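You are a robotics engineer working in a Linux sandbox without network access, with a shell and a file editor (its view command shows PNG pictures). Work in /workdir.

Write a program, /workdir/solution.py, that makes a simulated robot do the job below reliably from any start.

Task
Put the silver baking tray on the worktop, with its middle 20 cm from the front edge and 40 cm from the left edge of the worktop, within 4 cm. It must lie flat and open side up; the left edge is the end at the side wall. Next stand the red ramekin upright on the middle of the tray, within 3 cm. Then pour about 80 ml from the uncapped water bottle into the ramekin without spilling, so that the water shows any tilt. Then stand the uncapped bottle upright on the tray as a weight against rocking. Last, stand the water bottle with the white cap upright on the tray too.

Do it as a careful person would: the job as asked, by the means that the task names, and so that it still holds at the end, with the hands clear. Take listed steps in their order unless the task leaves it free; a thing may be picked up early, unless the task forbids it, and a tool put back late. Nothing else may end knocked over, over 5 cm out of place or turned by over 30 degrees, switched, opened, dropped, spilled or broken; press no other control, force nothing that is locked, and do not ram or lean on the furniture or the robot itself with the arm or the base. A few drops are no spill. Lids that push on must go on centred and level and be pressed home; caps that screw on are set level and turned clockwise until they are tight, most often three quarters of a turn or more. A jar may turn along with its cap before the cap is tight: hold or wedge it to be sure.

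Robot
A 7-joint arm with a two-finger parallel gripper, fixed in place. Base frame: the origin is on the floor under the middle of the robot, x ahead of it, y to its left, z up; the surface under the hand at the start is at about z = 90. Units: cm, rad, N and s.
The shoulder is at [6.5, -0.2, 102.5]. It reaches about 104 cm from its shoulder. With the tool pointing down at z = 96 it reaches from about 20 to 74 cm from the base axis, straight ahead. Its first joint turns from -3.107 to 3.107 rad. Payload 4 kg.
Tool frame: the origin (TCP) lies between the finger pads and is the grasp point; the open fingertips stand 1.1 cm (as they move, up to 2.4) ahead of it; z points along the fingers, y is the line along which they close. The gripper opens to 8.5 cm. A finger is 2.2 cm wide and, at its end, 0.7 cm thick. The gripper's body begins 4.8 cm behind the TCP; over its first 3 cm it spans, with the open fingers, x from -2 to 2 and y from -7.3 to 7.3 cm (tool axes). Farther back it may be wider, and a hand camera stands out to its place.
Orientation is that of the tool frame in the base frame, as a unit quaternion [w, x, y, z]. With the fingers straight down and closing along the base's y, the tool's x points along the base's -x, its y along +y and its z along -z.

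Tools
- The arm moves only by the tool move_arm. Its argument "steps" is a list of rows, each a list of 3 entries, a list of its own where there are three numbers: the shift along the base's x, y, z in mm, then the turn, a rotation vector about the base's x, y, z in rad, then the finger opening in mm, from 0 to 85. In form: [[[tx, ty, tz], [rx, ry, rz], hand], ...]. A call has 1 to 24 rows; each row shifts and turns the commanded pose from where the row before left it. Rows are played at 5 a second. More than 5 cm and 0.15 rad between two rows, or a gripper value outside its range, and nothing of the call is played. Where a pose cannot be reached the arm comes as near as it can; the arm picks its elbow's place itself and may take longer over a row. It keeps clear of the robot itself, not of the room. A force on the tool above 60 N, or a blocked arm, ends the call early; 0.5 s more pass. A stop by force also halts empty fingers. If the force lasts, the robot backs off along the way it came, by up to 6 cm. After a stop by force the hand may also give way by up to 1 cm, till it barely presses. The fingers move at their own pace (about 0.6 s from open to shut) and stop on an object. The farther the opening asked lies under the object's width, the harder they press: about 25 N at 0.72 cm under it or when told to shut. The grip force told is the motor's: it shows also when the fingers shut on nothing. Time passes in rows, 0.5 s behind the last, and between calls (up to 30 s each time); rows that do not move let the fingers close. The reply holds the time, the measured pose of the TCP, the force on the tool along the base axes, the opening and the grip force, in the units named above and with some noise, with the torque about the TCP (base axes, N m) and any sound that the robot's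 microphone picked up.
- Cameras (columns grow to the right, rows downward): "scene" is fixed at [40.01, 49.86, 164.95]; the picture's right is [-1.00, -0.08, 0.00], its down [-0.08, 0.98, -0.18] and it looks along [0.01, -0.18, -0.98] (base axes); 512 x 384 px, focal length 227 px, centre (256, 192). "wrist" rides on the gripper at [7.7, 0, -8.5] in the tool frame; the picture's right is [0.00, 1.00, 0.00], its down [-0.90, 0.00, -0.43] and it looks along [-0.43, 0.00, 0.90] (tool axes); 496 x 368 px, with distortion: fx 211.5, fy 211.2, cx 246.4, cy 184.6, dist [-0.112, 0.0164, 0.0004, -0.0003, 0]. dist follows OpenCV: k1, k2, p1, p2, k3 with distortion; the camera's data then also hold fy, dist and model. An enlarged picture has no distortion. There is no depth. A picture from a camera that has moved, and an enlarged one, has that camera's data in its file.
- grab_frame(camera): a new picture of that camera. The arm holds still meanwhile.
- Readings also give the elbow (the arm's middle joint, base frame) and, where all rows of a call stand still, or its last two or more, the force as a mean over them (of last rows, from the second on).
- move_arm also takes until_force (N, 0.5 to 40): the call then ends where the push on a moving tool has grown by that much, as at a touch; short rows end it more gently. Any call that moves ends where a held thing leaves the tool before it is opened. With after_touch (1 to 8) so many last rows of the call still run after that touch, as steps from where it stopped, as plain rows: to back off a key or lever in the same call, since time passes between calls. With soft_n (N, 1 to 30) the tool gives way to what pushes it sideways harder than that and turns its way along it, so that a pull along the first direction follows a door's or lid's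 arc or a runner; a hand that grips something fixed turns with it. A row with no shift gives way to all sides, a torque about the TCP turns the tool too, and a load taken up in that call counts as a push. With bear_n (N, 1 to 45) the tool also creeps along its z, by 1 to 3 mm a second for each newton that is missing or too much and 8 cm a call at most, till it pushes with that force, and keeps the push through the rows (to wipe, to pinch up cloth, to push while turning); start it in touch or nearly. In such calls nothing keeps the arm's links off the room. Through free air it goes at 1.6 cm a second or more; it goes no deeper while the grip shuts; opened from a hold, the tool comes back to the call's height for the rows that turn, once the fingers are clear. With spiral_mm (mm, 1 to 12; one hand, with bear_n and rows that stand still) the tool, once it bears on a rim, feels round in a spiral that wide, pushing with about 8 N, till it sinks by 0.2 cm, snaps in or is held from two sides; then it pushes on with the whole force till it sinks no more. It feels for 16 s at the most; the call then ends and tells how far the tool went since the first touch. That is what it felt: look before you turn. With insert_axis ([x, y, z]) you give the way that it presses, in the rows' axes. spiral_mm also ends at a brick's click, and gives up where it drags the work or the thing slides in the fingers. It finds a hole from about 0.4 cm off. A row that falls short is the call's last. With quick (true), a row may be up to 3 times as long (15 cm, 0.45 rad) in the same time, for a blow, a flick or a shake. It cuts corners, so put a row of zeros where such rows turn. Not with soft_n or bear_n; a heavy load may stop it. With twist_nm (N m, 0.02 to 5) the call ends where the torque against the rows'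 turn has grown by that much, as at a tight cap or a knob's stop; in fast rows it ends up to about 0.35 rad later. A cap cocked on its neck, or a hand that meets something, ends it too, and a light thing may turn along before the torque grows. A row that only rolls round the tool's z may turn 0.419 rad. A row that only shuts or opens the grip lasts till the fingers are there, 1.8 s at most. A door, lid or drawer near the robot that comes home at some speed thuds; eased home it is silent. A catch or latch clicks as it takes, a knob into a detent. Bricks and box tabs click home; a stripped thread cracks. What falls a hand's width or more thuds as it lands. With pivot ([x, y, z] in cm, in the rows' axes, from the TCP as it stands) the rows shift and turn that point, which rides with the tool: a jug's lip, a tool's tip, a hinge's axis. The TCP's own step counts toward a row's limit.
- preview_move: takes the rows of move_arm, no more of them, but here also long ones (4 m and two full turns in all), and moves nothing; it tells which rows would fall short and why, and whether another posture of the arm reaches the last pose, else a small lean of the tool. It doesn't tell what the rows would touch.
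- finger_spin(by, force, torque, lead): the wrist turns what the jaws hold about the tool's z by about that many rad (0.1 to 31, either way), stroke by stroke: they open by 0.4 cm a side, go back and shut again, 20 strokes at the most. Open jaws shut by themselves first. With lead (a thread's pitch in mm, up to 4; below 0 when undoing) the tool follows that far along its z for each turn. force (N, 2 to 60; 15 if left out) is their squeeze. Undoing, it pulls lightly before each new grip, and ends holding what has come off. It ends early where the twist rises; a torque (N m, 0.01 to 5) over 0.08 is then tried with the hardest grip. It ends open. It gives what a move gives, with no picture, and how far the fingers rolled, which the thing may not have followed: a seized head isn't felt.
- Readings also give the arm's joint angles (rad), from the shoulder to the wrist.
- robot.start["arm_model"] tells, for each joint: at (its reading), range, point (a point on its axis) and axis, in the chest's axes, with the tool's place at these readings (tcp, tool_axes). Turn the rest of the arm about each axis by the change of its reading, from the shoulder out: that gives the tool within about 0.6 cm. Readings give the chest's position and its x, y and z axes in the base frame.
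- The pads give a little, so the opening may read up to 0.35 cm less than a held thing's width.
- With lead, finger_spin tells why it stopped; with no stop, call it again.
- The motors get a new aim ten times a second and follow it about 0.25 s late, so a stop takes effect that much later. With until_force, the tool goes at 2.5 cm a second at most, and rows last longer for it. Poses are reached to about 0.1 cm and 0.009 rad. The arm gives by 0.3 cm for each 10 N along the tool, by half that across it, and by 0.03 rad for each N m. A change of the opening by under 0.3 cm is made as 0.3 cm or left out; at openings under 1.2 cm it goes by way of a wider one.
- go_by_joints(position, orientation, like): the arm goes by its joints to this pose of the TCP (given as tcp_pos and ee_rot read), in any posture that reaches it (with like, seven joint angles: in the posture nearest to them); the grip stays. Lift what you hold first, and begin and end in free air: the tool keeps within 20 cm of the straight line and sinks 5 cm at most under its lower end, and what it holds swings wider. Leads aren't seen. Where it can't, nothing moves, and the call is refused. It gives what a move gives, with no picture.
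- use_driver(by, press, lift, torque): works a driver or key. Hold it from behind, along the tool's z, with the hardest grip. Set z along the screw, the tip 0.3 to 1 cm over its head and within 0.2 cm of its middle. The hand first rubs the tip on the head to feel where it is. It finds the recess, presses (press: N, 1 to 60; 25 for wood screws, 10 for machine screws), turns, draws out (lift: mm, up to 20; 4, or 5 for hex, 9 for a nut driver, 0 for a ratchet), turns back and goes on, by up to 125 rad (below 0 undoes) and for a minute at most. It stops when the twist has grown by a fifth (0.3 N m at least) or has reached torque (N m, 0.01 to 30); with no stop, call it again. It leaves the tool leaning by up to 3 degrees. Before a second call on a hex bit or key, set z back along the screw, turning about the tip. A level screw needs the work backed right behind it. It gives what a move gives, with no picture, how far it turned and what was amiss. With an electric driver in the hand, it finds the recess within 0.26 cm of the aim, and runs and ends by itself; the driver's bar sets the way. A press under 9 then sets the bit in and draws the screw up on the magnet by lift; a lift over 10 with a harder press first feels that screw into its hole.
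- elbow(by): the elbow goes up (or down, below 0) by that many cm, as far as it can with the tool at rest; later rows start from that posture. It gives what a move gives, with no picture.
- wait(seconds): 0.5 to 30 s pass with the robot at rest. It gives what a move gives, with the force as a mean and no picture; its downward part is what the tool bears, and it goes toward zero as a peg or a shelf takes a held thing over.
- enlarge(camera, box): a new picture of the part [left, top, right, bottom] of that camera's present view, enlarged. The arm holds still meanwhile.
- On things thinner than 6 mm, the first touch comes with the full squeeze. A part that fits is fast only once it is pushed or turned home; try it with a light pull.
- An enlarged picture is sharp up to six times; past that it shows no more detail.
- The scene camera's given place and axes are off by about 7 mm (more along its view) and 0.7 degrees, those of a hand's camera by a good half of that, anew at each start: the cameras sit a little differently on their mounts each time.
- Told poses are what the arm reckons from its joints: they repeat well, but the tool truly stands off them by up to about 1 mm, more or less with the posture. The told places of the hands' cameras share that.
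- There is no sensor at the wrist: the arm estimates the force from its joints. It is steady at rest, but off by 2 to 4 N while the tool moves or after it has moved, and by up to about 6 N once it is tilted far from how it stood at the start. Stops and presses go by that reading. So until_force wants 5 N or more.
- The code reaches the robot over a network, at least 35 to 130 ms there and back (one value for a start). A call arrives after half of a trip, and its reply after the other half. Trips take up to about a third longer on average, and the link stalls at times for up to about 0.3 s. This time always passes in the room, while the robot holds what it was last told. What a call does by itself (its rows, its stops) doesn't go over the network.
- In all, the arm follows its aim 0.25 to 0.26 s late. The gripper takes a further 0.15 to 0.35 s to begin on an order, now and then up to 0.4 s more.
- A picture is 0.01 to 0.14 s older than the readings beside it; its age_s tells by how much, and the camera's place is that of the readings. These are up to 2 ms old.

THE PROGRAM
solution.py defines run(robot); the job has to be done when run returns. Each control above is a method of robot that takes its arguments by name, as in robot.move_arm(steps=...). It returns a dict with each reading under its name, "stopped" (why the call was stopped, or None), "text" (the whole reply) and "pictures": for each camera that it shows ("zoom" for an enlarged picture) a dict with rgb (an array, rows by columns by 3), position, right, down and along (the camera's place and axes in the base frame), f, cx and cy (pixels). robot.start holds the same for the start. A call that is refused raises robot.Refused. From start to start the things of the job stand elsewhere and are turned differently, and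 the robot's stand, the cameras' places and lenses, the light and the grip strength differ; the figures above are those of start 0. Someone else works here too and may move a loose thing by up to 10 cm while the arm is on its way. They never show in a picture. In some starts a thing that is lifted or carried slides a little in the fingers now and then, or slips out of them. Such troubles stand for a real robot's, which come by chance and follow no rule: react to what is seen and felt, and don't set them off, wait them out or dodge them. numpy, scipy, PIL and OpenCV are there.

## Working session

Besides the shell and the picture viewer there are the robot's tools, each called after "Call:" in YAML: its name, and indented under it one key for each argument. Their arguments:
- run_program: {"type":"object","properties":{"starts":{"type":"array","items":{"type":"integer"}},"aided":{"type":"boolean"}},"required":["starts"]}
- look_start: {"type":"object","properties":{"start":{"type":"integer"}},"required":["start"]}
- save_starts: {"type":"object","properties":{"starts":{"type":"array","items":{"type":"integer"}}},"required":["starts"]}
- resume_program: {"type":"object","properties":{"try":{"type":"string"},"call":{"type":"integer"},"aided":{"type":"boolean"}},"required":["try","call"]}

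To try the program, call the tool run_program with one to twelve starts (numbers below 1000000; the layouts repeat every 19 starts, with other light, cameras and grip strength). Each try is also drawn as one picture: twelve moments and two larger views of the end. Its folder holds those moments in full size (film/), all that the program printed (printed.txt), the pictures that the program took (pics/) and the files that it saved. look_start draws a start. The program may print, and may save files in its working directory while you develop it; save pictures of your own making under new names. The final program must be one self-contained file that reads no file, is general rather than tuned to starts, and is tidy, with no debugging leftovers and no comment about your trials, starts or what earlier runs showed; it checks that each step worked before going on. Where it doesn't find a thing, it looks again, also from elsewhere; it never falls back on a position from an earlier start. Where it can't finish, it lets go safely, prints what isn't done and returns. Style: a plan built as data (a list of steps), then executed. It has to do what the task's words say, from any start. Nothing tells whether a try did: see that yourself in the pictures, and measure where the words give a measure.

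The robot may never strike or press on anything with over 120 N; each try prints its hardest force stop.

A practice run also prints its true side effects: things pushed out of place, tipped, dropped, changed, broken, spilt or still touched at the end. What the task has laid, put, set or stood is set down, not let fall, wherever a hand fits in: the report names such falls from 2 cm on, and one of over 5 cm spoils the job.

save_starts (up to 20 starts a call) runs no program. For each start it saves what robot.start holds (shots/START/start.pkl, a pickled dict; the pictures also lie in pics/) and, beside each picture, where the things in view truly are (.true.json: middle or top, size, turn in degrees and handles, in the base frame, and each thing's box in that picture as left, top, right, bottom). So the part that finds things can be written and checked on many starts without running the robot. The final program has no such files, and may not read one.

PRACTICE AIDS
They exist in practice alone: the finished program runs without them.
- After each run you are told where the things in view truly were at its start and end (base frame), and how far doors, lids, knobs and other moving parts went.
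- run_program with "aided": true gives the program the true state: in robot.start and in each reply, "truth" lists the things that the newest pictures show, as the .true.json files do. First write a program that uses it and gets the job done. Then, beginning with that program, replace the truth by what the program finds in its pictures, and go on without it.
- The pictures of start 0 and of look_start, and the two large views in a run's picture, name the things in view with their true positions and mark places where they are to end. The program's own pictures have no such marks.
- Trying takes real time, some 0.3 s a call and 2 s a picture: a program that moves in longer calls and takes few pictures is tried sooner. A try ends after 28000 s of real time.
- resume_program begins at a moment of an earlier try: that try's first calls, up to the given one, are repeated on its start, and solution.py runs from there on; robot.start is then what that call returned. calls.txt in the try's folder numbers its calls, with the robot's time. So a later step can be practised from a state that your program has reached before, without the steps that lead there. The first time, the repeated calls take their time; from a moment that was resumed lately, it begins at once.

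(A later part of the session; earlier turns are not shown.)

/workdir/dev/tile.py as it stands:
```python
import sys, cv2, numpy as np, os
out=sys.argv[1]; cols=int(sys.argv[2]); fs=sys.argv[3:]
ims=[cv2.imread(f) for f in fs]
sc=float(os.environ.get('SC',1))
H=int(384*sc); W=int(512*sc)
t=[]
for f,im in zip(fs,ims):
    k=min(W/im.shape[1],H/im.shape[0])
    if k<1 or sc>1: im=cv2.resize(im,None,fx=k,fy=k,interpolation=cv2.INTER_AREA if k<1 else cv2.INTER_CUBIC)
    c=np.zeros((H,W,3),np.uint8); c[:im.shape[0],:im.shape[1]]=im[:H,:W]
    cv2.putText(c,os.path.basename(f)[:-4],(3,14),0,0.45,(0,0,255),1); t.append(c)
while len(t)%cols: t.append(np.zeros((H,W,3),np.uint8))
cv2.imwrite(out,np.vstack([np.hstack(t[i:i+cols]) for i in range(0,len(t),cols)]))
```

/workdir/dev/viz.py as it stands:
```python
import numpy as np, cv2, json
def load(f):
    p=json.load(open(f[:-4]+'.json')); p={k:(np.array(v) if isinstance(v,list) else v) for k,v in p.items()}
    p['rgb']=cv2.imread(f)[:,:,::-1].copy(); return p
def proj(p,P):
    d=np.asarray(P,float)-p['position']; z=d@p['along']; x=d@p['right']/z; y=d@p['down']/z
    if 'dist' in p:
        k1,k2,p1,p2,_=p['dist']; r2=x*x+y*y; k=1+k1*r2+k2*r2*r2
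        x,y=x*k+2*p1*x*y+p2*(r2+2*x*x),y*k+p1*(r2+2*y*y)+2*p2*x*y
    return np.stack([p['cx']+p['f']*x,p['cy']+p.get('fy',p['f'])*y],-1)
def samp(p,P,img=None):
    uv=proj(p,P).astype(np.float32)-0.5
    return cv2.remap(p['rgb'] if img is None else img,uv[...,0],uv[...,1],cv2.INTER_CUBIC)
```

```bash
cd /workdir; cat dev/p3_arm.py; sed -n 1,330p dev/p4_job.py
```

```text
from p2_find import *  #DEV


# ---------------------------------------------------------------- the arm

def subdivide(poses, step, step_rad):
    """The straight way through these poses in small steps, without the first pose."""
    way = []
    for start, end in zip(poses, poses[1:]):
        shift, twist = end.position - start.position, turn_between(start.axes, end.axes)
        count = int(np.ceil(max(length(shift) / step, length(twist) / step_rad, 1e-6)))
        way += [Pose(start.position + shift * part, turn(twist * part) @ start.axes)
                for part in np.arange(1, count + 1) / count]
    return way


def hand_spheres(opening):
    """Spheres (x, y, z, radius in the tool frame) round fingers, camera and wrist."""
    half = opening / 20
    pairs = [(0, half + 0.4, 0.3, 1.2), (0, half + 0.8, -2.0, 1.4), (0, half / 2 + 3.3, -5.5, 2.0), (8, 2.5, -9.5, 2.8)]
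    middle = [(0, 0, -9, 4.3), (0, 0, -14, 4.6), (0, 0, -19, 4.8), (0, 0, -25, 5.0), (0, 0, -31, 6.5)]
    return np.vstack([pairs, np.multiply(pairs, [1, -1, 1, 1]), middle])


def clearance(poses, spheres, obstacles):
    """The least gap between spheres that ride with the tool and upright cylinders (foot, radius, height)."""
    centres = np.array([pose.to_room(spheres[:, :3]) for pose in poses[:1] + subdivide(poses, 1.5, 0.05)])
    gaps = [np.hypot(np.maximum(length(flat(centres - foot)) - radius, 0),
                     np.maximum(centres[..., 2] - foot[2] - height, 0)) - spheres[:, 3]
            for foot, radius, height in obstacles]
    return min((gap.min() for gap in gaps), default=np.inf)


class Arm:
    """Moves the tool through poses, and raises Trouble where it does not get there."""

    def __init__(self, robot):
        self.robot = robot
        model, chest = robot.start["arm_model"], np.array(robot.start["chest axes"])
        origin = np.array(robot.start["chest position"])
        self.joint_zero, self.limits = np.array(model["at"]), np.array(model["range"]).T
        self.joint_points = origin + np.array(model["point"]) @ chest
        self.joint_axes = np.array(model["axis"]) @ chest
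        self.joint_axes /= length(self.joint_axes)[:, None]
        self.tool_zero = Pose(origin + np.array(model["tcp"]) @ chest, (np.array(model["tool_axes"]) @ chest).T)
        self.opening = OPEN
        self.note(robot.start)

    def note(self, reply):
        self.reading = reply
        w, x, y, z = reply["ee_rot"]
        self.pose = Pose(np.array(reply["tcp_pos"], float), Rotation.from_quat([x, y, z, w]).as_matrix())

    def forward(self, joints):
        """The tool's pose at these joint angles, and the joints' points and axes."""
        rotation, shift, points, axes = np.eye(3), np.zeros(3), [], []
        turns = turn(self.joint_axes * (joints - self.joint_zero)[:, None])
        for point, axis, turned in zip(self.joint_points, self.joint_axes, turns):
            points.append(rotation @ point + shift)
            axes.append(rotation @ axis)
            shift, rotation = shift + rotation @ (point - turned @ point), rotation @ turned
        tool = Pose(rotation @ self.tool_zero.position + shift, rotation @ self.tool_zero.axes)
        return tool, np.array(points), np.array(axes)

    def posture(self, pose):
        """Joint angles with the elbow up for this pose, and their least distance from a limit (rad)."""
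        wrist = pose.to_room(np.array([0, 0, -WRIST_TO_TOOL])) - self.joint_points[1]
        cosine = (wrist @ wrist - UPPER_ARM ** 2 - FOREARM ** 2) / (2 * UPPER_ARM * FOREARM)
        elbow = np.arccos(np.clip(cosine, -1, 0.92))
        shoulder = (np.arctan2(length(wrist[:2]), wrist[2])
                    - np.arctan2(FOREARM * np.sin(elbow), UPPER_ARM + FOREARM * np.cos(elbow)))
        seeds = [np.array([np.radians(azimuth_of(wrist)), shoulder, 0, elbow, roll, 1.3, spin])
                 for roll in (-1.6, -0.8, 0, 0.8, 1.6) for spin in np.arange(-2.5, 2.6, 1)]
        joints = max(seeds, key=lambda seed: np.trace(self.forward(seed)[0].axes.T @ pose.axes))
        freedom = np.diag([1, 1, 0.02, 1, 1, 1, 1])
        for _ in range(40):
            tool, points, axes = self.forward(joints)
            error = np.r_[pose.position - tool.position, 20 * turn_between(tool.axes, pose.axes)]
            if length(error) < 0.05:
                return joints, min((joints - self.limits[0]).min(), (self.limits[1] - joints).min())
            jacobian = np.vstack([np.cross(axes, tool.position - points).T, 20 * axes.T])
            step = freedom @ jacobian.T @ np.linalg.solve(jacobian @ freedom @ jacobian.T + 0.5 * np.eye(6), error)
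            joints = np.clip(joints + step * min(1, 0.3 / np.abs(step).max()), *self.limits)
        return joints, -1.0

    def expect(self, pose):
        if length(pose.position - self.pose.position) > 0.8 or length(turn_between(self.pose.axes, pose.axes)) > 0.05:
            raise Trouble("the arm fell short of its aim")

    def travel(self, pose):
        """Cross free air by the joints."""
        x, y, z, w = Rotation.from_matrix(pose.axes).as_quat().tolist()
        try:
            self.note(self.robot.go_by_joints(position=pose.position.tolist(), orientation=[w, x, y, z],
                                              like=self.posture(pose)[0].tolist()))
        except self.robot.Refused as refusal:
            raise Trouble(f"the arm found no way there ({refusal})") from refusal
        self.expect(pose)

    def play(self, poses, speed, spin, **stops):
        """Go through the poses at speed (cm/s) and spin (degrees/s); returns why it stopped, if it did."""
        way = [self.pose] + subdivide([self.pose, *poses], speed / ROWS_A_SECOND, np.radians(spin) / ROWS_A_SECOND)
        rows = [[(10 * (b.position - a.position)).tolist(), turn_between(a.axes, b.axes).tolist(), self.opening]
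                for a, b in zip(way, way[1:])]
        for first in range(0, len(rows), ROWS_A_CALL):
            self.note(self.robot.move_arm(steps=rows[first:first + ROWS_A_CALL], **stops))
            if self.reading["stopped"]:
                return self.reading["stopped"]
        return None

    def follow(self, *poses, speed=15.0, spin=30.0):
        stopped = self.play(poses, speed, spin)
        if stopped:
            raise Trouble(stopped)
        self.expect(poses[-1])

    def feel(self, pose, force):
        """Go slowly toward the pose; tells whether the tool met something on the way."""
        return self.play([pose], 1.2, 10.0, until_force=force) is not None

    def grip(self, opening):
        """Ask for this opening (mm); returns the fingers' gap (cm) and force (N)."""
        self.opening = float(opening)
        self.note(self.robot.move_arm(steps=[[[0, 0, 0], [0, 0, 0], self.opening]] * 5))
        return self.reading["finger_gap"], self.reading["grasp_force"]

    def wait(self, seconds):
        self.note(self.robot.wait(seconds=seconds))
from p3_arm import *  #DEV


# ---------------------------------------------------------------- water

SLICE = 0.02
SLICE_HEIGHTS = np.arange(0.15, BOTTLE_HEIGHT, SLICE)
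SLICE_RADII = np.interp(SLICE_HEIGHTS, *BOTTLE_PROFILE.T) - BOTTLE_WALL
HEAD = 0.3      # the water stands about this high over the lip when the stream dies down


def volume_at(level):
    """The ml in an upright bottle that is filled to this height."""
    return float(np.interp(level, SLICE_HEIGHTS, np.cumsum(np.pi * SLICE_RADII ** 2) * SLICE))


def tilt_that_keeps(volume):
    """The tilt at which the bottle runs down to this many ml."""
    tilts = np.radians(np.arange(95.0, 20.0, -0.25))[:, None]
    surface = ((BOTTLE_HEIGHT - SLICE_HEIGHTS) * np.cos(tilts) + HEAD) / np.sin(tilts) - SLICE_RADII[-1]
    fill = np.clip(surface / SLICE_RADII, -1, 1)
    kept = (SLICE_RADII ** 2 * (np.arccos(-fill) + fill * np.sqrt(1 - fill ** 2))).sum(1) * SLICE
    return float(np.degrees(np.interp(volume, kept, tilts[:, 0])))


# ---------------------------------------------------------------- the workplace

class Scene:
    """Where the worktop and the things on it were last seen."""

    def __init__(self):
        self.inward = self.along = self.front = self.left = None
        self.tray = self.tray_azimuth = None
        self.feet = {}          # "ramekin", "uncapped", "capped"
        self.views = []

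    def set_front_edge(self, inward, front):
        self.inward, self.along, self.front = inward, np.cross(inward, UP), front

    def point(self, along, inward, height=0.0):
        """The point so far to the robot's right, behind the front edge and above the worktop."""
        return self.along * along + self.inward * (self.front + inward) + UP * (WORKTOP + height)

    @property
    def tray_goal(self):
        return self.point(self.left + TRAY_FROM_LEFT, TRAY_FROM_FRONT)

    def set_tray(self, middle, azimuth):
        """Keeps the long side's direction that points to the right."""
        self.tray = middle
        self.tray_azimuth = azimuth_of(heading(azimuth) * np.sign(heading(azimuth) @ self.along))

    def tray_point(self, along, across):
        """A point of the tray's floor."""
        return self.tray + along * heading(self.tray_azimuth) + across * heading(self.tray_azimuth + 90) + UP * TRAY_FLOOR

    def on_tray(self, point, margin):
        along, across = ((point - self.tray) @ heading(self.tray_azimuth + a) for a in (0, 90))
        return abs(along) < TRAY_LENGTH / 2 - margin and abs(across) < TRAY_WIDTH / 2 - margin

    def grounded(self, point):
        return flat(point) + UP * (WORKTOP + TRAY_FLOOR * self.on_tray(point, 2.0))

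    def obstacles(self, *but):
        return [(foot, *((RAMEKIN_RADIUS, RAMEKIN_HEIGHT) if name == "ramekin" else (BOTTLE_RADIUS, BOTTLE_HEIGHT + 0.4)))
                for name, foot in self.feet.items() if name not in but]

    def locate(self, views):
        """Find all the things in these views; returns what is missing, or None."""
        middle = self.point(10, 15)
        tray = find_tray(views, middle, 50)
        if tray is None:
            return "the tray"
        self.set_tray(*tray)
        ramekin = find_ramekin(views, middle, 55)
        if ramekin is None:
            return "the ramekin"
        bottles = [self.grounded(foot) for foot in find_bottles(views, middle, 55)]
        caps = np.array([cap_brightness(views, foot) for foot in bottles])
        if len(bottles) != 2 or not (caps.max() > 0.2 and caps.max() - caps.min() > 0.15):
            return "the two bottles"
        self.feet = {"ramekin": self.grounded(ramekin),
                     "uncapped": bottles[caps.argmin()], "capped": bottles[caps.argmax()]}
        self.views = views
        return None

    def confirm(self, name, view):
        """Look closely at a thing; it must stand about where it was seen before."""
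        foot = self.feet[name]
        found = [find_ramekin([view], foot, 4)] if name == "ramekin" else find_bottles([view], foot, 4, least=0.3)
        found = [place for place in found if place is not None and length(place - foot) < 2.0]
        if not found:
            raise Trouble(f"the {name} one is no longer where it was")
        LOG('  confirm', name, found[0] - foot, find_ramekin.dbg if name == 'ramekin' else find_bottles.dbg[0])  #DEV
        self.feet[name] = found[0]

    def free_spots(self, name):
        """Places of bare worktop near a thing, out of the tray's way and apart from the others."""
        plane = grid(self.grounded(self.feet[name]) * [1, 1, 0] + UP * WORKTOP, 36, 1.0)
        bare = ndimage.minimum_filter(np.nan_to_num(mosaic(self.views, woodness, plane)), 11) > 0.6
        bare &= (plane - self.tray_goal) @ self.along > TRAY_LENGTH / 2 + 7
        for foot, _, _ in self.obstacles(name):
            bare &= length(flat(plane - foot)) > 13
        spots = plane[::3, ::3][bare[::3, ::3]]
        return list(spots[np.argsort(length(spots - self.feet[name]))][:8])


@dataclass
class Load:
    """A thing in the fingers."""
    name: str
    foot: np.ndarray        # in the tool frame
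    pitch: float            # the tool's pitch at which the thing is upright
    way: list               # (foot, azimuth) of the places it was carried through
    marks: np.ndarray = None    # where a bottle's ring and line show, in the tool frame

    def pose(self, foot, azimuth, tilt=0.0):
        """The tool's pose that puts the thing's foot here."""
        axes = tool_axes(azimuth, self.pitch + tilt)
        return Pose(foot - axes @ self.foot, axes)

    @property
    def axis(self):
        return tool_axes(0.0, self.pitch)[2]

    @property
    def spheres(self):
        if self.name == "ramekin":
            return np.array([[*(self.foot + 2 * self.axis), RAMEKIN_RADIUS]])
        return np.array([[*(self.foot + height * self.axis), BOTTLE_RADIUS] for height in range(2, 19, 4)])


class Job:
    """The robot at the worktop: what it knows, what it holds and what it can do."""

    def __init__(self, robot):
        self.robot, self.arm, self.camera, self.scene = robot, Arm(robot), Camera(), Scene()
        self.first_view = View(robot.start["pictures"]["wrist"], self.camera)
        lens, tool = self.first_view.told, self.arm.pose
        self.tool_from_lens = Pose(lens.to_local(tool.position), lens.axes.T @ tool.axes)
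        self.load = None
        self.way_out = []           # poses by which the empty hand backs away from a thing
        self.full_ml = self.left_ml = None
        self.tilt_offset = 0.0      # how much more tilt than reckoned the bottle has needed
        self.tilt_doubt = 0.0       # by how much that may be too high

    # ---- looking

    def look(self):
        picture = self.robot.grab_frame(camera="wrist")["pictures"]["wrist"]
        return View(picture, self.camera, mask_hand=self.load is None)

    def views_from(self, poses):
        for pose in poses:
            try:
                self.arm.travel(pose)
            except Trouble as trouble:
                print("Skipped a view:", trouble)
            else:
                yield self.look()

    def lookouts(self, *places):
        """Poses from (to the right, behind the edge, height, turned to the left, pitch)."""
        facing = azimuth_of(self.scene.inward)
        return [Pose(self.scene.point(*place[:3]), tool_axes(facing + place[3], place[4])) for place in places]

    def find_worktop(self):
        arm, scene = self.arm, self.scene
        middle = flat(arm.pose.position) + UP * WORKTOP
        views = [self.first_view]
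        arm.follow(arm.pose.moved(UP * max(SAFE_HEIGHT + 4 - arm.pose.position[2], 0)))
        balance_colours(self.camera, views)
        around = self.views_from(Pose(32 * heading(a) + UP * (WORKTOP + 36), tool_axes(a, 62))
                                 for a in azimuth_of(middle) + np.array([0, 35, -35, 70, -70]))
        while not (edge := find_front_edge(views, middle)):
            if (view := next(around, None)) is None:
                raise Trouble("the worktop's front edge is not in sight")
            views.append(view)
            balance_colours(self.camera, views)
        scene.set_front_edge(*edge)
        middle = scene.point(0, 15)
        views += self.views_from(self.lookouts(FROM_THE_RIGHT, FROM_ABOVE))
        for view in self.views_from(self.lookouts(*TO_THE_LEFT)):
            views.append(view)
            balance_colours(self.camera, views)
            calibrate(self.camera, views, middle)
            overhead = [v for v in views if (v.position - scene.point(0, 0)) @ scene.inward > 0]
            scene.set_front_edge(*(find_front_edge(overhead, middle) or edge))
            scene.left = find_left_edge(overhead, middle, scene.inward, scene.front)
            if scene.left is not None:
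                LOG('worktop', scene.point(scene.left, 0), azimuth_of(scene.inward), self.camera.dbg)  #DEV
                return
        raise Trouble("the worktop's left edge is not in sight")

    def survey(self):
        """Find the things afresh, from more places until all of them are seen."""
        views, missing = [], "anything"
        for view in self.views_from(self.lookouts(FROM_ABOVE, FROM_THE_RIGHT, *FROM_ELSEWHERE)):
            views = views[-2:] + [view]
            if len(views) > 1 and (missing := self.scene.locate(views)) is None:
                LOG('survey', len(views), 'tray', self.scene.tray[:2], round(self.scene.tray_azimuth, 1), *[f[:2] for f in self.scene.feet.values()], np.array(find_bottles.dbg))  #DEV
                return
            LOG('  survey misses', missing) if len(views) > 1 else 0  #DEV
        raise Trouble(f"could not find {missing}")

    # ---- choosing a way

    def easiest(self, options, what):
        """Of (choice, poses, spheres, obstacles), the first choice with the most room for hand and joints."""
        best, best_ease = None, 0
        for choice, poses, spheres, obstacles in options:
            room = min(clearance(poses, spheres, obstacles) / 3.0, 1)
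            if room < 0.1 or room <= best_ease:
                continue
            margin = min(self.arm.posture(pose)[1] for pose in poses[::max(len(poses) // 3, 1)] + poses[-1:])
            ease = room * np.clip(margin / 0.3, 0, 1)
            if ease > best_ease:
                best, best_ease = choice, ease
            if best_ease == 1:
                break
        if best is None:
            raise Blocked(f"there is no room to {what}")
        LOG('  chose', what, '%.2f' % best_ease)  #DEV
        return best

    def perch(self, pose):
        """A pose at safe height over this one, drawn toward the robot if it would be out of reach."""
        for pull in (0, 5, 10, 15):
            above = Pose(flat(pose.position) - pull * heading(azimuth_of(pose.position)) + UP * SAFE_HEIGHT, pose.axes)
            if self.arm.posture(above)[1] > 0.1:
                break
        return above

    def withdraw(self):
        """Open the fingers and take the hand away to a safe height."""
        if self.way_out:
            self.arm.grip(OPEN if self.arm.opening > HALF_OPEN else HALF_OPEN)
            self.load = None
            self.arm.follow(self.way_out[0], speed=7)
            self.arm.opening = OPEN
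            self.arm.follow(*self.way_out[1:])
        self.way_out = []

    # ---- gripping by a wall from above: tray and ramekin

    def from_above(self, grip):
        return [grip.moved(UP * 9), self.perch(grip)]

    def pinch(self, grip, thickness):
        """Come down astride a thin wall and shut the fingers on it."""
        self.way_out = self.from_above(grip)
        self.arm.opening = HALF_OPEN
        self.arm.follow(grip.moved(UP * 9), grip.moved(UP * 4.5), speed=12)
        if self.arm.play([grip], 2.5, 10.0, until_force=10):
            raise Trouble("the fingers met something on their way down")
        gap, _ = self.arm.grip(0)
        LOG('  pinch', gap)  #DEV
        if not thickness[0] < gap < thickness[1]:
            raise Trouble("the fingers did not shut on the wall")

    def slide_tray(self):
        """Pinch the front rim and slide the tray to its place: held there, it cannot be lifted flat."""
        scene, arm = self.scene, self.arm

        def rim_pose(middle, azimuth, offset):
            grip = middle + offset * heading(azimuth) - (TRAY_WIDTH / 2 - 0.5) * heading(azimuth + 90) + UP * 3.0
            return Pose(grip, tool_axes(azimuth + 180, 90))

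        def options():
            square = azimuth_of(scene.along)
            shift = scene.tray_goal - scene.tray
            riding = [name for name, foot in scene.feet.items() if scene.on_tray(foot, 2.0)]
            for offset in (0, -4, 4, -8):
                grip = rim_pose(scene.tray, scene.tray_azimuth, offset)
                if clearance([grip, *self.from_above(grip)], hand_spheres(HALF_OPEN), scene.obstacles()) < 0.5:
                    continue
                rim = grip.to_local(scene.tray + UP + tray_outline(scene.tray_azimuth, -0.3))
                spheres = np.vstack([np.c_[rim, np.full(len(rim), 0.5)], hand_spheres(0)])
                for first in (scene.along * (shift @ scene.along), shift / 2, scene.inward * (shift @ scene.inward)):
                    way = [grip, rim_pose(scene.tray + first, square, offset), rim_pose(scene.tray_goal, square, offset)]
                    yield way, way, spheres, scene.obstacles(*riding)

        try:
            self.easiest(options(), "slide the tray")
        except Blocked:
            nearest = min(scene.feet, key=lambda name: length(scene.feet[name] - (scene.tray + scene.tray_goal) / 2))
            return self.set_aside(nearest)
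        arm.travel(self.perch(rim_pose(scene.tray, scene.tray_azimuth, 0)))
        seen = find_tray([self.look()], scene.tray, 3)
        if seen is None or length(seen[0] - scene.tray) > 2.0:
            raise Trouble("the tray is no longer where it was")
        LOG('  confirm tray', seen[0] - scene.tray, find_tray.dbg)  #DEV
        scene.set_tray(*seen)
        grip, *way = self.easiest(options(), "slide the tray")
        self.pinch(grip, (0.5, 1.8))
        try:
            arm.follow(*(pose.moved(UP * 0.3) for pose in (grip, *way)), way[-1], speed=7, spin=12)
        finally:
            self.way_out = self.from_above(arm.pose)
        self.withdraw()

    def take_ramekin(self):
        scene = self.scene

        def wall_pose(azimuth, side):
            axes = tool_axes(azimuth, 90)
            return Pose(scene.feet["ramekin"] + side * (RAMEKIN_RADIUS - 0.3) * axes[:, 1] + UP * 3.8, axes)

        def options():
            for swing in (90, 60, 120, 30, 0, -30, -60, -90):
                for side in (-1, 1):
                    choice = azimuth_of(scene.inward) + swing, side
                    grip = wall_pose(*choice)
                    yield choice, [grip, *self.from_above(grip)], hand_spheres(HALF_OPEN), scene.obstacles("ramekin")

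        choice = self.easiest(options(), "grip the ramekin")
        self.arm.travel(self.perch(wall_pose(*choice)))
        scene.confirm("ramekin", self.look())
        self.way_out = self.from_above(wall_pose(*choice))
        self.arm.follow(self.way_out[0])
        scene.confirm("ramekin", self.look())
        self.pinch(wall_pose(*choice), (0.4, 1.4))
        self.lift("ramekin", choice[0], 90.0)

    # ---- gripping from the side: bottles

    def from_the_side(self, grip):
        """The way out from a grip on a bottle: straight back, then up."""
        azimuth = azimuth_of(grip.axes[:, 2])
        back = grip.moved(-12 * heading(azimuth) + UP)
```

```bash
cd /workdir; sed -n 330,680p dev/p4_job.py; cat dev/devlog.py
```

```text
        back = grip.moved(-12 * heading(azimuth) + UP)
        return [grip.moved(-6 * heading(azimuth)), back,
                Pose(flat(back.position) + UP * SAFE_HEIGHT, tool_axes(azimuth, 32))]

    def take_bottle(self, name):
        """Come up to a bottle in short steps, looking after each whether it still stands there."""
        scene, arm = self.scene, self.arm
        upright = tool_axes(0.0, BOTTLE_GRIP_PITCH)
        lens = upright @ self.tool_from_lens.to_local(self.camera.shift)
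        short = np.clip(6.5 + lens[0], 0.0, 0.8)    # from 6.5 cm on, the camera has a fair view of the label

        def side_way(azimuth):
            grip = Pose(scene.feet[name] + UP * BOTTLE_GRIP_HEIGHT - short * heading(azimuth),
                        tool_axes(azimuth, BOTTLE_GRIP_PITCH))
            return [grip, *self.from_the_side(grip)]

        azimuths = side_azimuths(scene.feet[name])
        azimuth = self.easiest(((a, side_way(a), hand_spheres(OPEN), scene.obstacles(name)) for a in azimuths),
                               f"grip the {name} bottle")
        arm.travel(side_way(azimuth)[-1])
        scene.confirm(name, self.look())
        self.way_out = side_way(azimuth)[-2:]
        arm.follow(self.way_out[0], speed=12)
        for distance in (9.0, 6.0):
            scene.confirm(name, self.look())
            arm.follow(side_way(azimuth)[0].moved(-distance * heading(azimuth)), speed=8)
        scene.confirm(name, self.look())
        for distance in (4.0, 2.0, 0.0):
            arm.follow(side_way(azimuth)[0].moved(-distance * heading(azimuth)), speed=6)
            self.pin_bottle(name)
        self.squeeze_bottle()
        self.lift(name, azimuth, BOTTLE_GRIP_PITCH)

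    def pin_bottle(self, name):
        """The marks of a bottle that stands close before the fingers or between them."""
        sight = self.look_at_bottle()
        marks = sight.pin(sight.tool.to_local(self.scene.feet[name]), UP @ sight.tool.axes)
        LOG('  pin', np.array(sight.dbg), None if marks is None else sight.tool.to_room(marks[0]) - self.scene.feet[name] - NECK_RING[0] * UP); self.sight = sight  #DEV
        if marks is None:
            raise Trouble(f"the {name} bottle is no longer before the fingers")
        return marks

    def squeeze_bottle(self):
        """Find the opening that holds the bottle firmly and does not crush it."""
        opening = 57.0
        for _ in range(TRIES):
            gap, force = self.arm.grip(opening)
            LOG('  grip', round(opening, 1), gap, force)  #DEV
            if not 5.4 < gap < 6.6:
                break
            if abs(force - BOTTLE_GRIP_FORCE) < 3:
                return
            self.arm.grip(opening + 5)      # the fingers make no small steps
            opening += (force - BOTTLE_GRIP_FORCE) / 3.8
        raise Trouble("the fingers got no firm hold of the bottle")

    def look_at_bottle(self):
        view = self.look()
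        mount = self.tool_from_lens
        return BottleMarks(view, Pose(view.told.to_room(mount.position), view.told.axes @ mount.axes))

    def check_hold(self):
        """See whether the bottle has slid or turned in the fingers, and allow for it; returns the sight."""
        load, sight = self.load, self.look_at_bottle()
        slip = sight.slip(load.marks, load.axis)
        if slip is None:
            LOG('! lost', np.array(sight.dbg)); HELD(self, sight)  #DEV
            raise HoldLost("the bottle is not where it should be in the fingers")
        turned, shift = slip
        lean = np.degrees(Rotation.from_matrix(turned).as_rotvec() @ CLOSING)
        load.foot, load.marks = turned @ load.foot + shift, load.marks @ turned.T + shift
        load.pitch += lean
        if lean or shift.any():
            self.tilt_doubt = max(self.tilt_doubt, min(abs(lean) + 5 * length(shift), 2.5))
        LOG('! slip' if lean or shift.any() else '  hold', np.array(sight.dbg)); HELD(self, sight)  #DEV
        return sight

    # ---- carrying

    def lift(self, name, azimuth, pitch):
        foot = self.scene.feet[name]
        load = Load(name, self.arm.pose.to_local(foot), pitch, [(foot + UP * LIFT, azimuth)])
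        if name != "ramekin":
            load.marks = self.pin_bottle(name)
            load.foot[1] = 0.0      # the fingers have centred it
            self.tilt_offset, self.tilt_doubt = 0.0, 1.5
            self.load = load; HELD(self, self.sight, True)  #DEV
        self.load = load
        self.carry_to(*load.way[0])

    def carry_options(self, foot, azimuth, afterwards=()):
        """Ways to bring the load's foot over this place: straight, or round by one side."""
        load, (start, start_azimuth) = self.load, self.load.way[-1]
        end = flat(foot) + UP * (WORKTOP + LIFT)
        spheres = np.vstack([hand_spheres(self.arm.opening), load.spheres])
        sideways = heading(azimuth_of(end - start) + 90)
        for detour in (0, 5, -5, 10, -10, 15, -15):
            way = [((start + end) / 2 + detour * sideways, (start_azimuth + azimuth) / 2), (end, azimuth)]
            poses = [load.pose(*place) for place in load.way[-1:] + way]
            yield way, poses + list(afterwards), spheres, self.scene.obstacles(load.name)

    def carry_to(self, foot, azimuth):
        """Take the load there. A bottle goes in short legs, and is raised again where it has slid down."""
        load, arm = self.load, self.arm
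        if load.marks is None:
            arm.follow(load.pose(foot, azimuth), speed=8, spin=20)
            return
        for _ in range(20):
            here, there = arm.pose.to_room(load.foot), load.pose(foot, azimuth)
            if length(there.position - arm.pose.position) < 0.4 and length(turn_between(there.axes, arm.pose.axes)) < 0.02:
                return
            facing = azimuth_of(np.cross(arm.pose.axes[:, 1], UP))
            part = 0.0 if here[2] < foot[2] - 1.0 else 1 / np.ceil(length(foot - here) / 9 + 1e-6)
            leg = flat(here + part * (foot - here)) + UP * foot[2]
            arm.follow(load.pose(leg, facing + part * ((azimuth - facing + 180) % 360 - 180)), speed=8, spin=20)
            try:
                self.check_hold()
            except HoldLost:
                arm.follow(arm.pose.moved(UP * 2.0), speed=5)   # a bottle that drags sits askew in the fingers
                self.check_hold()
        raise HoldLost("the bottle keeps sliding in the fingers")

    def carry(self, way):
        for place in way:
            self.carry_to(*place)
            self.load.way.append(place)

    def set_down(self):
        """Lower the load straight down till it stands, and take the hand away."""
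        load, arm = self.load, self.arm
        foot = self.scene.grounded(arm.pose.to_room(load.foot))
        down = arm.pose.moved(foot - arm.pose.to_room(load.foot))
        for force in (6, 8, 10):
            before = arm.pose.position[2]
            touched = arm.feel(down.moved(-UP * 1.5), force)
            if not touched or arm.pose.position[2] < down.position[2] + 0.5 or before - arm.pose.position[2] < 0.4:
                break
        LOG('  set down', force, arm.pose.position - down.position, arm.reading['contact_force'])  #DEV
        self.scene.feet[load.name] = foot
        self.way_out = self.from_above(arm.pose) if load.name == "ramekin" else self.from_the_side(arm.pose)
        self.withdraw()

    def bring(self, name, spots):
        """Stand a thing on the first of these spots that can be reached with ease."""
        if self.load is None:
            self.take_ramekin() if name == "ramekin" else self.take_bottle(name)
        load, obstacles = self.load, self.scene.obstacles(name)

        def options():
            for spot in spots:
                for azimuth in [load.way[-1][1]] if name == "ramekin" else side_azimuths(spot):
                    down = load.pose(spot, azimuth)
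                    way_out = self.from_above(down) if name == "ramekin" else self.from_the_side(down)
                    hand = hand_spheres(HALF_OPEN if name == "ramekin" else OPEN)
                    if clearance([down, *way_out], hand, obstacles) > 1.0 and self.arm.posture(way_out[-2])[1] > 0.1:
                        yield from self.carry_options(spot, azimuth, [down])

        self.carry(self.easiest(options(), f"set down the {name} one"))
        self.set_down()

    def set_aside(self, name):
        self.bring(name, self.scene.free_spots(name))

    def let_go(self, trouble):
        """Take the load back the way it came or, if it is not held well, stand it down on the spot."""
        load, reading = self.load, self.arm.reading
        if load is None:
            self.withdraw()
        elif reading["grasp_force"] < 3 or reading["finger_gap"] < 0.3:
            self.way_out = (self.from_above if load.name == "ramekin" else self.from_the_side)(self.arm.pose)
            self.withdraw()
        elif isinstance(trouble, HoldLost):
            self.set_down()
        else:
            try:
                self.carry(load.way[::-1])
            except Trouble as more_trouble:
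                self.let_go(HoldLost(more_trouble))
            else:
                self.set_down()

    # ---- pouring

    def pouring_pose(self, azimuth, tilt):
        """The lip comes over the ramekin as the bottle tilts, as low as the bottle's side allows."""
        ramekin, ahead, t = self.scene.feet["ramekin"], heading(azimuth), np.radians(tilt)
        axis, under = ahead * np.sin(t) + UP * np.cos(t), ahead * np.cos(t) - UP * np.sin(t)
        side = SLICE_HEIGHTS[:, None] * axis + (SLICE_RADII[:, None] + 0.2) * under
        foot = -(np.interp(tilt, [0, 55], [10.0, 0.7]) + side[-1] @ ahead)
        floor = np.interp(foot + side @ ahead, [-RAMEKIN_RADIUS - 2.5, -RAMEKIN_RADIUS - 0.7],
                          [WORKTOP + np.interp(tilt, [0, 40], [LIFT, TRAY_HEIGHT + 0.6]), ramekin[2] + RAMEKIN_HEIGHT + 0.8])
        return self.load.pose(flat(ramekin) + foot * ahead + UP * (floor - side[:, 2]).max(), azimuth, tilt)

    def tilt(self, azimuth, start, end, rate):
        """Tilt the bottle from start to end at rate (degrees/s)."""
        count = int(np.ceil(abs(end - start) / rate * ROWS_A_SECOND))
        tilts = np.linspace(start, end, count + 1)[1:]
        self.arm.follow(*(self.pouring_pose(azimuth, tilt) for tilt in tilts), speed=20, spin=40)

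    def gauge(self):
        """The ml in the bottle, which is held upright."""
        self.arm.wait(1.5)
        sight = self.check_hold()
        axis = sight.tool.axes @ self.load.axis
        level = water_level(sight.view, sight.tool.to_room(self.load.marks[0]) - NECK_RING[0] * axis, axis)
        LOG('  level %.2f' % level, '%.0f ml' % volume_at(level), '%.0f/%.0f' % (1e4 * water_level.dbg[1].max(), 1e4 * water_level.dbg[1][abs(water_level.dbg[0] - level) > .4].max()))  #DEV
        return volume_at(level)

    @property
    def poured_ml(self):
        return 0.0 if self.full_ml is None else self.full_ml - self.left_ml

    def pour_once(self, azimuth):
        """Tilt as far as the missing water needs, less what is in doubt; then gauge the bottle."""
        arm, load, feet = self.arm, self.load, self.scene.feet
        if -load.foot @ load.axis > BOTTLE_GRIP_HEIGHT + 2.0 or abs(load.pitch - BOTTLE_GRIP_PITCH) > 7:
            raise Trouble("the bottle has slid too far to pour from it")
        try:
            self.tilt(azimuth, 0, 45, 20)
            seen = find_far_rim(self.check_hold().view, feet["ramekin"])
            LOG('  ramekin', None if seen is None else seen - feet["ramekin"], find_far_rim.dbg)  #DEV
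            if seen is None:
                raise Trouble("the ramekin is not under the bottle's mouth")
            feet["ramekin"] = seen
            brink = tilt_that_keeps(self.left_ml) + self.tilt_offset - 7
            self.tilt(azimuth, 45, brink, 10)
            self.check_hold()
            final = tilt_that_keeps(self.full_ml - WATER_ML) + self.tilt_offset - self.tilt_doubt
            LOG('  pour az %.0f doubt %.1f brink %.1f final %.1f' % (azimuth, self.tilt_doubt, brink, final))  #DEV
            self.tilt(azimuth, brink, final, 2.5)
            WATCH(self)  #DEV
            arm.wait(5)
        finally:
            axis = arm.pose.axes @ load.axis
            now = np.degrees(np.arctan2(axis @ heading(azimuth), axis[2]))
            self.tilt(azimuth, now, min(now, 55) - 1, 15)
            arm.wait(1)
            self.tilt(azimuth, min(now, 55) - 1, 0, 20)
        self.tilt_doubt, before = 0.0, self.left_ml
        self.left_ml = min(self.gauge(), before)
        self.tilt_offset = final - tilt_that_keeps(self.left_ml) + (0.5 if before - self.left_ml < 3 else 0.0)
        LOG('poured %.1f offset %.1f' % (self.poured_ml, self.tilt_offset))  #DEV

    def pour(self):
        """Pour short of the mark, gauge the bottle, and top up by what that tells."""
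        scene, arm = self.scene, self.arm
        if self.load is None:
            self.take_bottle("uncapped")
        self.left_ml = self.gauge()
        self.full_ml = self.full_ml or self.left_ml

        def options():
            for azimuth in side_azimuths(scene.feet["ramekin"], 52):
                poses = [self.pouring_pose(azimuth, tilt) for tilt in range(0, 90, 12)]
                if clearance(poses, hand_spheres(arm.opening), scene.obstacles("uncapped")) > 1.0:
                    yield from self.carry_options(poses[0].to_room(self.load.foot), azimuth)

        way = self.easiest(options(), "pour")
        self.carry(way)
        for _ in range(TRIES + 1):
            if enough_water(self):
                return
            self.pour_once(way[-1][1])
        raise Trouble("too little water came out")


def side_azimuths(point, off_radial=60):
    """Directions for a level hand at this point; the arm reaches best across its own radius."""
    return azimuth_of(point) + off_radial + np.array([0, -7, 7, -14, 14, -22, 22, -30, 30, -40])


# ---------------------------------------------------------------- the plan

# Lookouts: to the robot's right, behind the front edge, above the worktop, turned to the left, pitch
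FROM_ABOVE = (2, 3, 37, 0, 64)
FROM_THE_RIGHT = (34, -17, 28, 15, 28)
FROM_ELSEWHERE = [(42, -3, 28, 43, 32), (20, 3, 36, -10, 58), (14, -8, 32, 20, 48), (-14, 6, 34, 0, 60)]
TO_THE_LEFT = [(-13, 9, 32, 65, 58), (-25, 6, 34, 40, 60), (-32, 10, 30, 80, 55)]


def tray_in_place(job):
    return length(job.scene.tray - job.scene.tray_goal) < 2.5


def ramekin_in_place(job):
    return length(flat(job.scene.feet["ramekin"] - job.scene.tray)) < 2.0


def enough_water(job):
    return job.poured_ml > WATER_ML - 6


def stands_on_tray(name):
    return lambda job: job.load is None and job.scene.on_tray(job.scene.feet[name], 4.0)


def stand_ramekin(job):
    job.bring("ramekin", [job.scene.tray_point(0, 0)])


def stand_on_tray(name, *spots):
    return lambda job: job.bring(name, [job.scene.tray_point(*spot) for spot in spots])


@dataclass
class Step:
    words: str
    do: callable
    done: callable


PLAN = [
    Step("put the tray in its place", Job.slide_tray, tray_in_place),
    Step("stand the ramekin on the middle of the tray", stand_ramekin, ramekin_in_place),
    Step(f"pour {WATER_ML:.0f} ml into the ramekin", Job.pour, enough_water),
    Step("stand the uncapped bottle on the tray",
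         stand_on_tray("uncapped", (11.5, 6), (-11.5, -5), (-11.5, 5), (11.5, -6)), stands_on_tray("uncapped")),
    Step("stand the capped bottle on the tray",
         stand_on_tray("capped", (12, -6), (-11.5, -5), (11.5, 6), (-11.5, 5)), stands_on_tray("capped")),
]


def run(robot):
    """Do the first step that is not done, look again, and so on till all of them hold."""
    robot = SPY(robot)  #DEV
    job, undone, tries = Job(robot), PLAN, {step.words: 0 for step in PLAN}
    try:
        job.find_worktop()
        while True:
            if job.load is None:
                job.survey()
            undone = [step for step in PLAN if not step.done(job)]
            if not undone or tries[undone[0].words] == TRIES:
                break
            tries[undone[0].words] += 1
            LOG(undone[0].words)  #DEV
            try:
                undone[0].do(job)
            except Trouble as trouble:
                print(f"Trying again to {undone[0].words}: {trouble}")
                job.let_go(trouble)
    except Trouble as trouble:
        print("Giving up:", trouble)
    FINAL(job)  #DEV
    for step in undone:
        print("Not done:", step.words)
import numpy as np
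np.set_printoptions(precision=2,suppress=True,linewidth=200)
_S={}
def LOG(*a):
    s=' '.join(str(x) for x in a); sp=_S.get('spy')
    open('log.txt','a').write('%5.0f %3d %s\n'%(sp.t if sp else 0,sp.n if sp else 0,s))
    if s.startswith(('!','poured')): print(s[:110])
class SPY:
    """practice only: logs what the truth aid says about things that moved"""
    def __init__(self,robot):
        self._r=robot; self.t=0; self.n=0; self.truth=None; self.known=[]; self.gripping=False; _S['spy']=self; self.last=robot.start; self.see(robot.start,True)
    def __getattr__(self,k):
        f=getattr(self._r,k)
        if k in('start','Refused') or not callable(f): return f
        def g(**kw):
            r=f(**kw); self.n+=1; self.t=r.get('t',self.t)
            if 'tcp_pos' in r: self.last=r
            if r.get('stopped') and 'as was asked' not in r['stopped']: LOG('! stopped',k,r['stopped'])
            if k=='grab_frame': self.see(r); self.pic=r['pictures'].get('wrist')
            return r
        return g
    def see(self,r,first=False):
        if not r.get('truth'): return
        self.truth=r['truth']; tcp=np.array(self.last['tcp_pos'])
        for t in r['truth']:
            if 'centre' not in t: continue
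            c=np.array(t['centre']); same=[k for k in self.known if k[0]==t['name']]
            k=min(same,key=lambda k:np.linalg.norm(k[1]-c),default=None)
            d=99 if k is None else np.linalg.norm(k[1]-c)
            if k is None or (t['name'] in('water bottle','bottle cap') and len(same)<2 and d>6): self.known.append([t['name'],c]); continue
            if d>.5:
                held=self.last['grasp_force']>3 and np.linalg.norm(c-tcp)<14
                if not held and t['name']!='bottle cap': LOG('  true move',t['name'],k[1],'->',c,'tilt',t.get('tilt'),'tcp',tcp)
                k[1]=c
def HELD(job,sight,first=False):
    sp=_S['spy']
    if not sp.truth: return
    b=min((t for t in sp.truth if t['name']=='water bottle'),key=lambda t:np.linalg.norm(np.array(t['centre'])-sight.tool.position))
    import pickle
    pickle.dump(dict(n=sp.n,first=first,pic=sp.pic,truth=b,tool=(sight.tool.position,sight.tool.axes),cam=(job.camera.error,job.camera.cast),name=job.load.name,foot=job.load.foot,pitch=job.load.pitch,marks=job.load.marks),open('held.pkl','ab'))
    ld=job.load; ax=sight.tool.axes@ld.axis
    F=np.array([ld.axis,np.cross([0,1,0],ld.axis),[0,1,0]])
    LOG('      true-est',F@(sight.tool.to_local(np.array(b['centre']))-ld.foot-9.65*ld.axis),'tilt',b['tilt'],'est %.1f'%np.degrees(np.arccos(min(ax[2],1))),'grip h %.1f'%(-ld.foot@ld.axis))
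def _zoom(job,cam,pic,P,half):
    import lib; return lib.zoom_at(job.robot,cam,pic,P,half)
def WATCH(job): pass
def FINAL(job):
    if 'ramekin' in job.scene.feet and job.load is None:
        from p3_arm import Pose,tool_axes,heading,UP
        r=job.scene.feet['ramekin']; job.arm.travel(Pose(r-12*heading(75.)+UP*28,tool_axes(75,42)))
        p=job.robot.grab_frame(camera='wrist')['pictures']['wrist']; _zoom(job,'wrist',p,r+[0,0,3],9)
```

```bash
cd /workdir; sed -n 1,45p runs/022_start58/log.txt; ls runs/022_start58/pics | head -60; cat dev/runlog.py dev/pics.py dev/h1.py | head -80
```

```text
   18   7 worktop [-18.14  63.66  90.  ] 44.93626485413362 (175, np.float64(0.059555501906643826), array([-0.11, -0.36,  0.08, -0.09,  0.33,  0.  ]))
   32  11 survey 2 tray [49.71 45.86] -44.5 [36.3 18.1] [47.47 12.34] [60.43  7.51] [0.68 0.56]
   32  11 put the tray in its place
   32  11   chose slide the tray 1.00
   38  13   confirm tray [0.04 0.15 0.  ] 0.9152859723609355
   38  13   chose slide the tray 1.00
   46  16   pinch 1.12
   63  23   true move baking tray [49.7 46.2 90.9] -> [24.  49.6 90.9] tilt 0 tcp [ 26.25  23.4  126.95]
   71  25 survey 2 tray [23.96 49.32] -45.2 [36.28 18.11] [47.49 12.37] [60.37  7.5 ] [0.68 0.55]
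   71  25 stand the ramekin on the middle of the tray
   71  25   chose grip the ramekin 1.00
   77  27   confirm ramekin [0.03 0.08 0.  ] 0.4470970695838896
   79  29   confirm ramekin [-0.01 -0.08  0.  ] 0.6205392617635568
   86  32   pinch 0.76
   87  33   chose set down the ramekin one 1.00
   97  36   set down 6 [-0.02  0.04  0.15] [0.4, -0.3, 0.8]
  107  41   true move ramekin [36.3 18.1 92.3] -> [23.9 49.2 92.7] tilt 0 tcp [ 26.29  23.32 126.95]
  114  43 survey 2 tray [23.98 49.3 ] -45.2 [23.97 49.56] [47.45 12.37] [60.43  7.49] [0.67 0.57]
  114  43 pour 80 ml into the ramekin
  114  43   chose grip the uncapped bottle 1.00
  117  45   confirm uncapped [-0.13  0.02  0.  ] 0.6119395724465133
  120  47   confirm uncapped [0.19 0.06 0.  ] 0.6829191421159614
  121  49   confirm uncapped [-0.01 -0.08  0.  ] 0.6826868620197545
  122  51   confirm uncapped [-0.11  0.09  0.  ] 0.6717363167257461
  124  53   pin [1.24 0.94] [ 0.05 -0.58  0.09]
  125  55   pin [1.01 0.94] [ 0.06 -0.39  0.11]
  126  57   pin [1.19 0.  ] None
  148  64 survey 2 tray [23.99 49.29] -45.2 [23.96 49.53] [47.44 12.35] [60.4   7.49] [0.67 0.57]
  148  64 pour 80 ml into the ramekin
  148  64   chose grip the uncapped bottle 1.00
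  150  66   confirm uncapped [-0.11  0.03  0.  ] 0.6006743081588867
  153  68   confirm uncapped [0.19 0.07 0.  ] 0.6900696250638167
  154  70   confirm uncapped [-0.06 -0.03  0.  ] 0.6786525603353484
  155  72   confirm uncapped [-0.05  0.03  0.  ] 0.6833354728573219
  156  74   pin [1.26 0.94] [ 0.03 -0.57  0.13]
  158  76   pin [1.   0.93] [ 0.02 -0.58  0.13]
  159  78   pin [1.18 0.  ] None
  180  85 survey 2 tray [23.99 49.32] -45.2 [23.97 49.58] [47.44 12.37] [60.39  7.57] [0.67 0.55]
  180  85 pour 80 ml into the ramekin
  180  85   chose grip the uncapped bottle 1.00
  183  87   confirm uncapped [-0.11  0.04  0.  ] 0.6181472021282296
  186  89   confirm uncapped [0.14 0.04 0.  ] 0.6862625875016343
  187  91   confirm uncapped [0.01 0.03 0.  ] 0.6830064412961834
  188  93   confirm uncapped [ 0.04 -0.17  0.  ] 0.6701003727318877
  190  95   pin [1.25 0.94] [-0.1  -0.4   0.12]
000_scene.json
000_scene.png
000_wrist.json
000_wrist.png
004_wrist.json
004_wrist.png
007_wrist.json
007_wrist.png
009_wrist.json
009_wrist.png
012_wrist.json
012_wrist.png
015_wrist.json
015_wrist.png
018_wrist.json
018_wrist.png
032_wrist.json
032_wrist.png
035_wrist.json
035_wrist.png
038_wrist.json
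038_wrist.png
040_wrist.json
040_wrist.png
056_wrist.json
056_wrist.png
059_wrist.json
059_wrist.png
061_wrist.json
061_wrist.png
063_wrist.json
063_wrist.png
066_wrist.json
066_wrist.png
068_wrist.json
068_wrist.png
070_wrist.json
070_wrist.png
072_wrist.json
072_wrist.png
074_wrist.json
074_wrist.png
081_wrist.json
081_wrist.png
084_wrist.json
084_wrist.png
086_wrist.json
086_wrist.png
088_wrist.json
088_wrist.png
090_wrist.json
090_wrist.png
093_wrist.json
093_wrist.png
095_wrist.json
095_wrist.png
097_wrist.json
097_wrist.png
099_wrist.json
099_wrist.png
import re,numpy as np,viz,sys
from pics import wrists
from p3_arm import *
np.set_printoptions(precision=2,suppress=True,linewidth=200,floatmode='fixed',sign=' ')
class Run:
        s.path=path; s.W=wrists(path); s.log=open(path+'/log.txt').read().splitlines()
        l=[x for x in s.log if 'worktop' in x][0]
        s.cam=Camera(); s.cam.set_mount([float(x) for x in re.search(r'array\(\[(.*?)\]',l).group(1).split(',')])
        first=[path+'/pics/000_wrist.png']+[s.W[k] for k in sorted(s.W) if k<=int(l.split()[1])]
        balance_colours(s.cam,[View(viz.load(f),s.cam) for f in first])
    def view(s,n,mask=True): return View(viz.load(s.W[n]),s.cam,mask)
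    def calls(s,word): return [int(l.split()[1]) for l in s.log if word in l]
import glob,re,numpy as np
def wrists(run):
    """call number -> picture file, for grab_frame calls"""
    calls=[int(l.split()[0]) for l in open(run+'/calls.txt') if 'grab_frame' in l]
    fs=sorted(glob.glob(run+'/pics/*_wrist.png'))[1:]
    assert len(calls)==len(fs),(len(calls),len(fs))
    return dict(zip(calls,fs))
import sys; sys.path.insert(0,'/workdir/dev')
from p3_arm import *
import viz, time
np.set_printoptions(precision=2,suppress=True,linewidth=200,floatmode='fixed',sign=' ')

class Marks:
    """The neck ring and the label's brown line of a held bottle, as the wrist camera shows them."""
    def __init__(self, view, tool):
        self.view, self.tool = view, tool
        warmth = np.where(view.light > 3.6, view.red + view.yellow, 0)
        self.bluish = cv2.GaussianBlur(0.4 * view.light - warmth, (0, 0), 0.8)
        self.brown = cv2.GaussianBlur(view.red - 0.4 * view.light, (0, 0), 0.8)

    def hoop(self, middles, axes, radius, angles):
        angles = np.radians(angles)[:, None]
        back = np.cross([0, -1, 0], axes)[..., None, :] * -1
        return self.tool.to_room(middles[..., None, :] + radius * (np.cos(angles) * back + np.sin(angles) * [0, 1, 0]))

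    def ridge(self, image, middles, axes, radius, width, span=45.):
        angles = np.arange(-span, span + 1, 5.0)
        on, above, below = (self.view.sample(image, self.hoop(middles + shift * axes, axes, radius, angles)) for shift in (0, width, -width))
        return np.nan_to_num(seen_mean(np.tanh((on - np.maximum(above, below)) / 0.15), least=0.8))

    def line(self, middles, axes):
        return self.ridge(self.brown, middles, axes, LABEL_LINE[1], 0.25, 60.)

    def ring(self, middles, axes):
        view = self.view
        compass = heading(np.arange(7.5, 360, 15))[:, :2]
        pixels = view.project(self.hoop(middles, axes, NECK_RING[1], np.arange(0.0, 360.0, 10.0)))
        outermost = np.take_along_axis(pixels, (pixels @ compass.T).argmax(-2)[..., None], -2)
        per_cm = compass * view.focal / ((self.tool.to_room(middles) - view.position) @ view.axes[:, 2])[..., None, None]
        fall = read_pixels(self.bluish, outermost + 0.07 * per_cm) - read_pixels(self.bluish, outermost + 0.15 * per_cm)
        return np.nan_to_num(seen_mean(np.tanh(fall / 0.25), least=0.8)) + 0.5 * self.ridge(self.bluish, middles, axes, NECK_RING[1], 0.24)

def tool_of(p):
    A=np.column_stack([p['right'],p['down'],p['along']])
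    M=np.array([[0,1,0],[-.9,0,-.43],[-.43,0,.9]]).T; M/=np.linalg.norm(M,axis=0)
    R=A@M.T
    return Pose(p['position']-R@np.array([7.7,0,-8.5]),R)
if __name__=='__main__':
    c=Camera(); c.set_mount([-0.23,-0.11,0.1,0.3,-0.23,-0.2])
    P='/workdir/runs/018_start57/pics/'
    balance_colours(c,[View(viz.load(P+n+'_wrist.png'),c) for n in('000','004','007','009')])
    axis=tool_axes(0.,18)[2]; back=-np.cross([0,-1,0],axis); print(axis,back)
    for n in '072 074 076 079 081 084 096 099 109 112 123 125 127 149 151 153 155'.split():
        p=viz.load(P+n+'_wrist.png'); m=Marks(View(p,c,False),tool_of(p))
        s=np.arange(-4,3,0.02)
        sc=m.line((LABEL_LINE[0]-9+s)[:,None]*axis,np.tile(axis,(len(s),1)))
        o=sc.copy(); o[abs(s-s[sc.argmax()])<.3]=-1
        print(n,'line at %.2f score %.2f next %.2f at %.2f'%(s[sc.argmax()],sc.max(),o.max(),s[o.argmax()]))
```

```bash
cd /workdir; SC=1.3 python3 dev/tile.py /tmp/a.png 3 runs/022_start58/pics/0{70,72,74}_wrist.png; grep -h "pin \[" runs/022_start{59,60,61,62,64}/log.txt | awk 'NR%15<4'; grep -n -B8 -A4 "pinch" runs/022_start60/log.txt | sed -n 10,50p
```

```text
  123  53   pin [1.09 0.95] [-0.21 -0.28  0.18]
  125  55   pin [1.05 0.93] [-0.15 -0.18  0.16]
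  126  57   pin [0.93 0.  ] None
  257 141   pin [0.96 0.  ] None
  152  67   pin [1.25 0.91] [-0.02 -0.42 -0.  ]
  154  69   pin [1.19 0.9 ] [ 0.01 -0.14 -0.01]
  155  71   pin [1.12 0.  ] None
  282 155   pin [1.08 0.  ] None
  114  53   pin [1.4  0.98] [-0.13 -0.11  0.  ]
  115  55   pin [1.44 0.98] [-0.13 -0.19  0.03]
  116  57   pin [1.37 0.  ] None
  236 141   pin [1.42 0.  ] None
  116  53   pin [1.34 0.95] [-0.05 -0.3   0.03]
  117  55   pin [1.19 0.93] [-0.03 -0.2   0.03]
  118  57   pin [1.06 0.  ] None
  239 141   pin [1.18 0.  ] None
  117  53   pin [1.07 0.92] [-0.14 -0.42  0.35]
  118  55   pin [0.9 0.9] [-0.24 -0.68  0.41]
  119  57   pin [1.21 0.  ] None
  241 141   pin [1.19 0.  ] None
10-   69  25 stand the ramekin on the middle of the tray
11-   69  25   chose grip the ramekin 1.00
12-   74  27   confirm ramekin [0.06 0.15 0.  ] 0.41787449499628204
13-   76  29   confirm ramekin [ 0.02 -0.03  0.  ] 0.5628937690520891
14:   83  32   pinch 0.0
15-   95  37   true move ramekin [36.3 18.7 92.3] -> [41.4 22.9 92.3] tilt 0 tcp [ 26.36  23.29 127.02]
16-  102  39 survey 2 tray [24.34 49.01] -45.4 [41.26 22.77] [46.53 13.95] [53.64 18.42] [0.64 0.62]
17-  102  39 stand the ramekin on the middle of the tray
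18-  102  39   chose grip the ramekin 1.00
19-  108  41   confirm ramekin [0.12 0.09 0.  ] 0.421307709228764
20-  110  43   confirm ramekin [-0.03 -0.03  0.  ] 0.5830243825019462
21:  117  46   pinch 0.68
22-  118  47   chose set down the ramekin one 0.87
23-  127  50   set down 6 [0.06 0.01 0.08] [-0.8, -0.2, 0.6]
24-  136  55   true move ramekin [41.4 22.9 92.3] -> [24.3 49.  92.7] tilt 0 tcp [ 26.27  23.33 126.97]
25-  143  57 survey 2 tray [24.39 48.96] -45.5 [24.38 49.13] [46.48 14.01] [53.58 18.48] [0.68 0.64]
```

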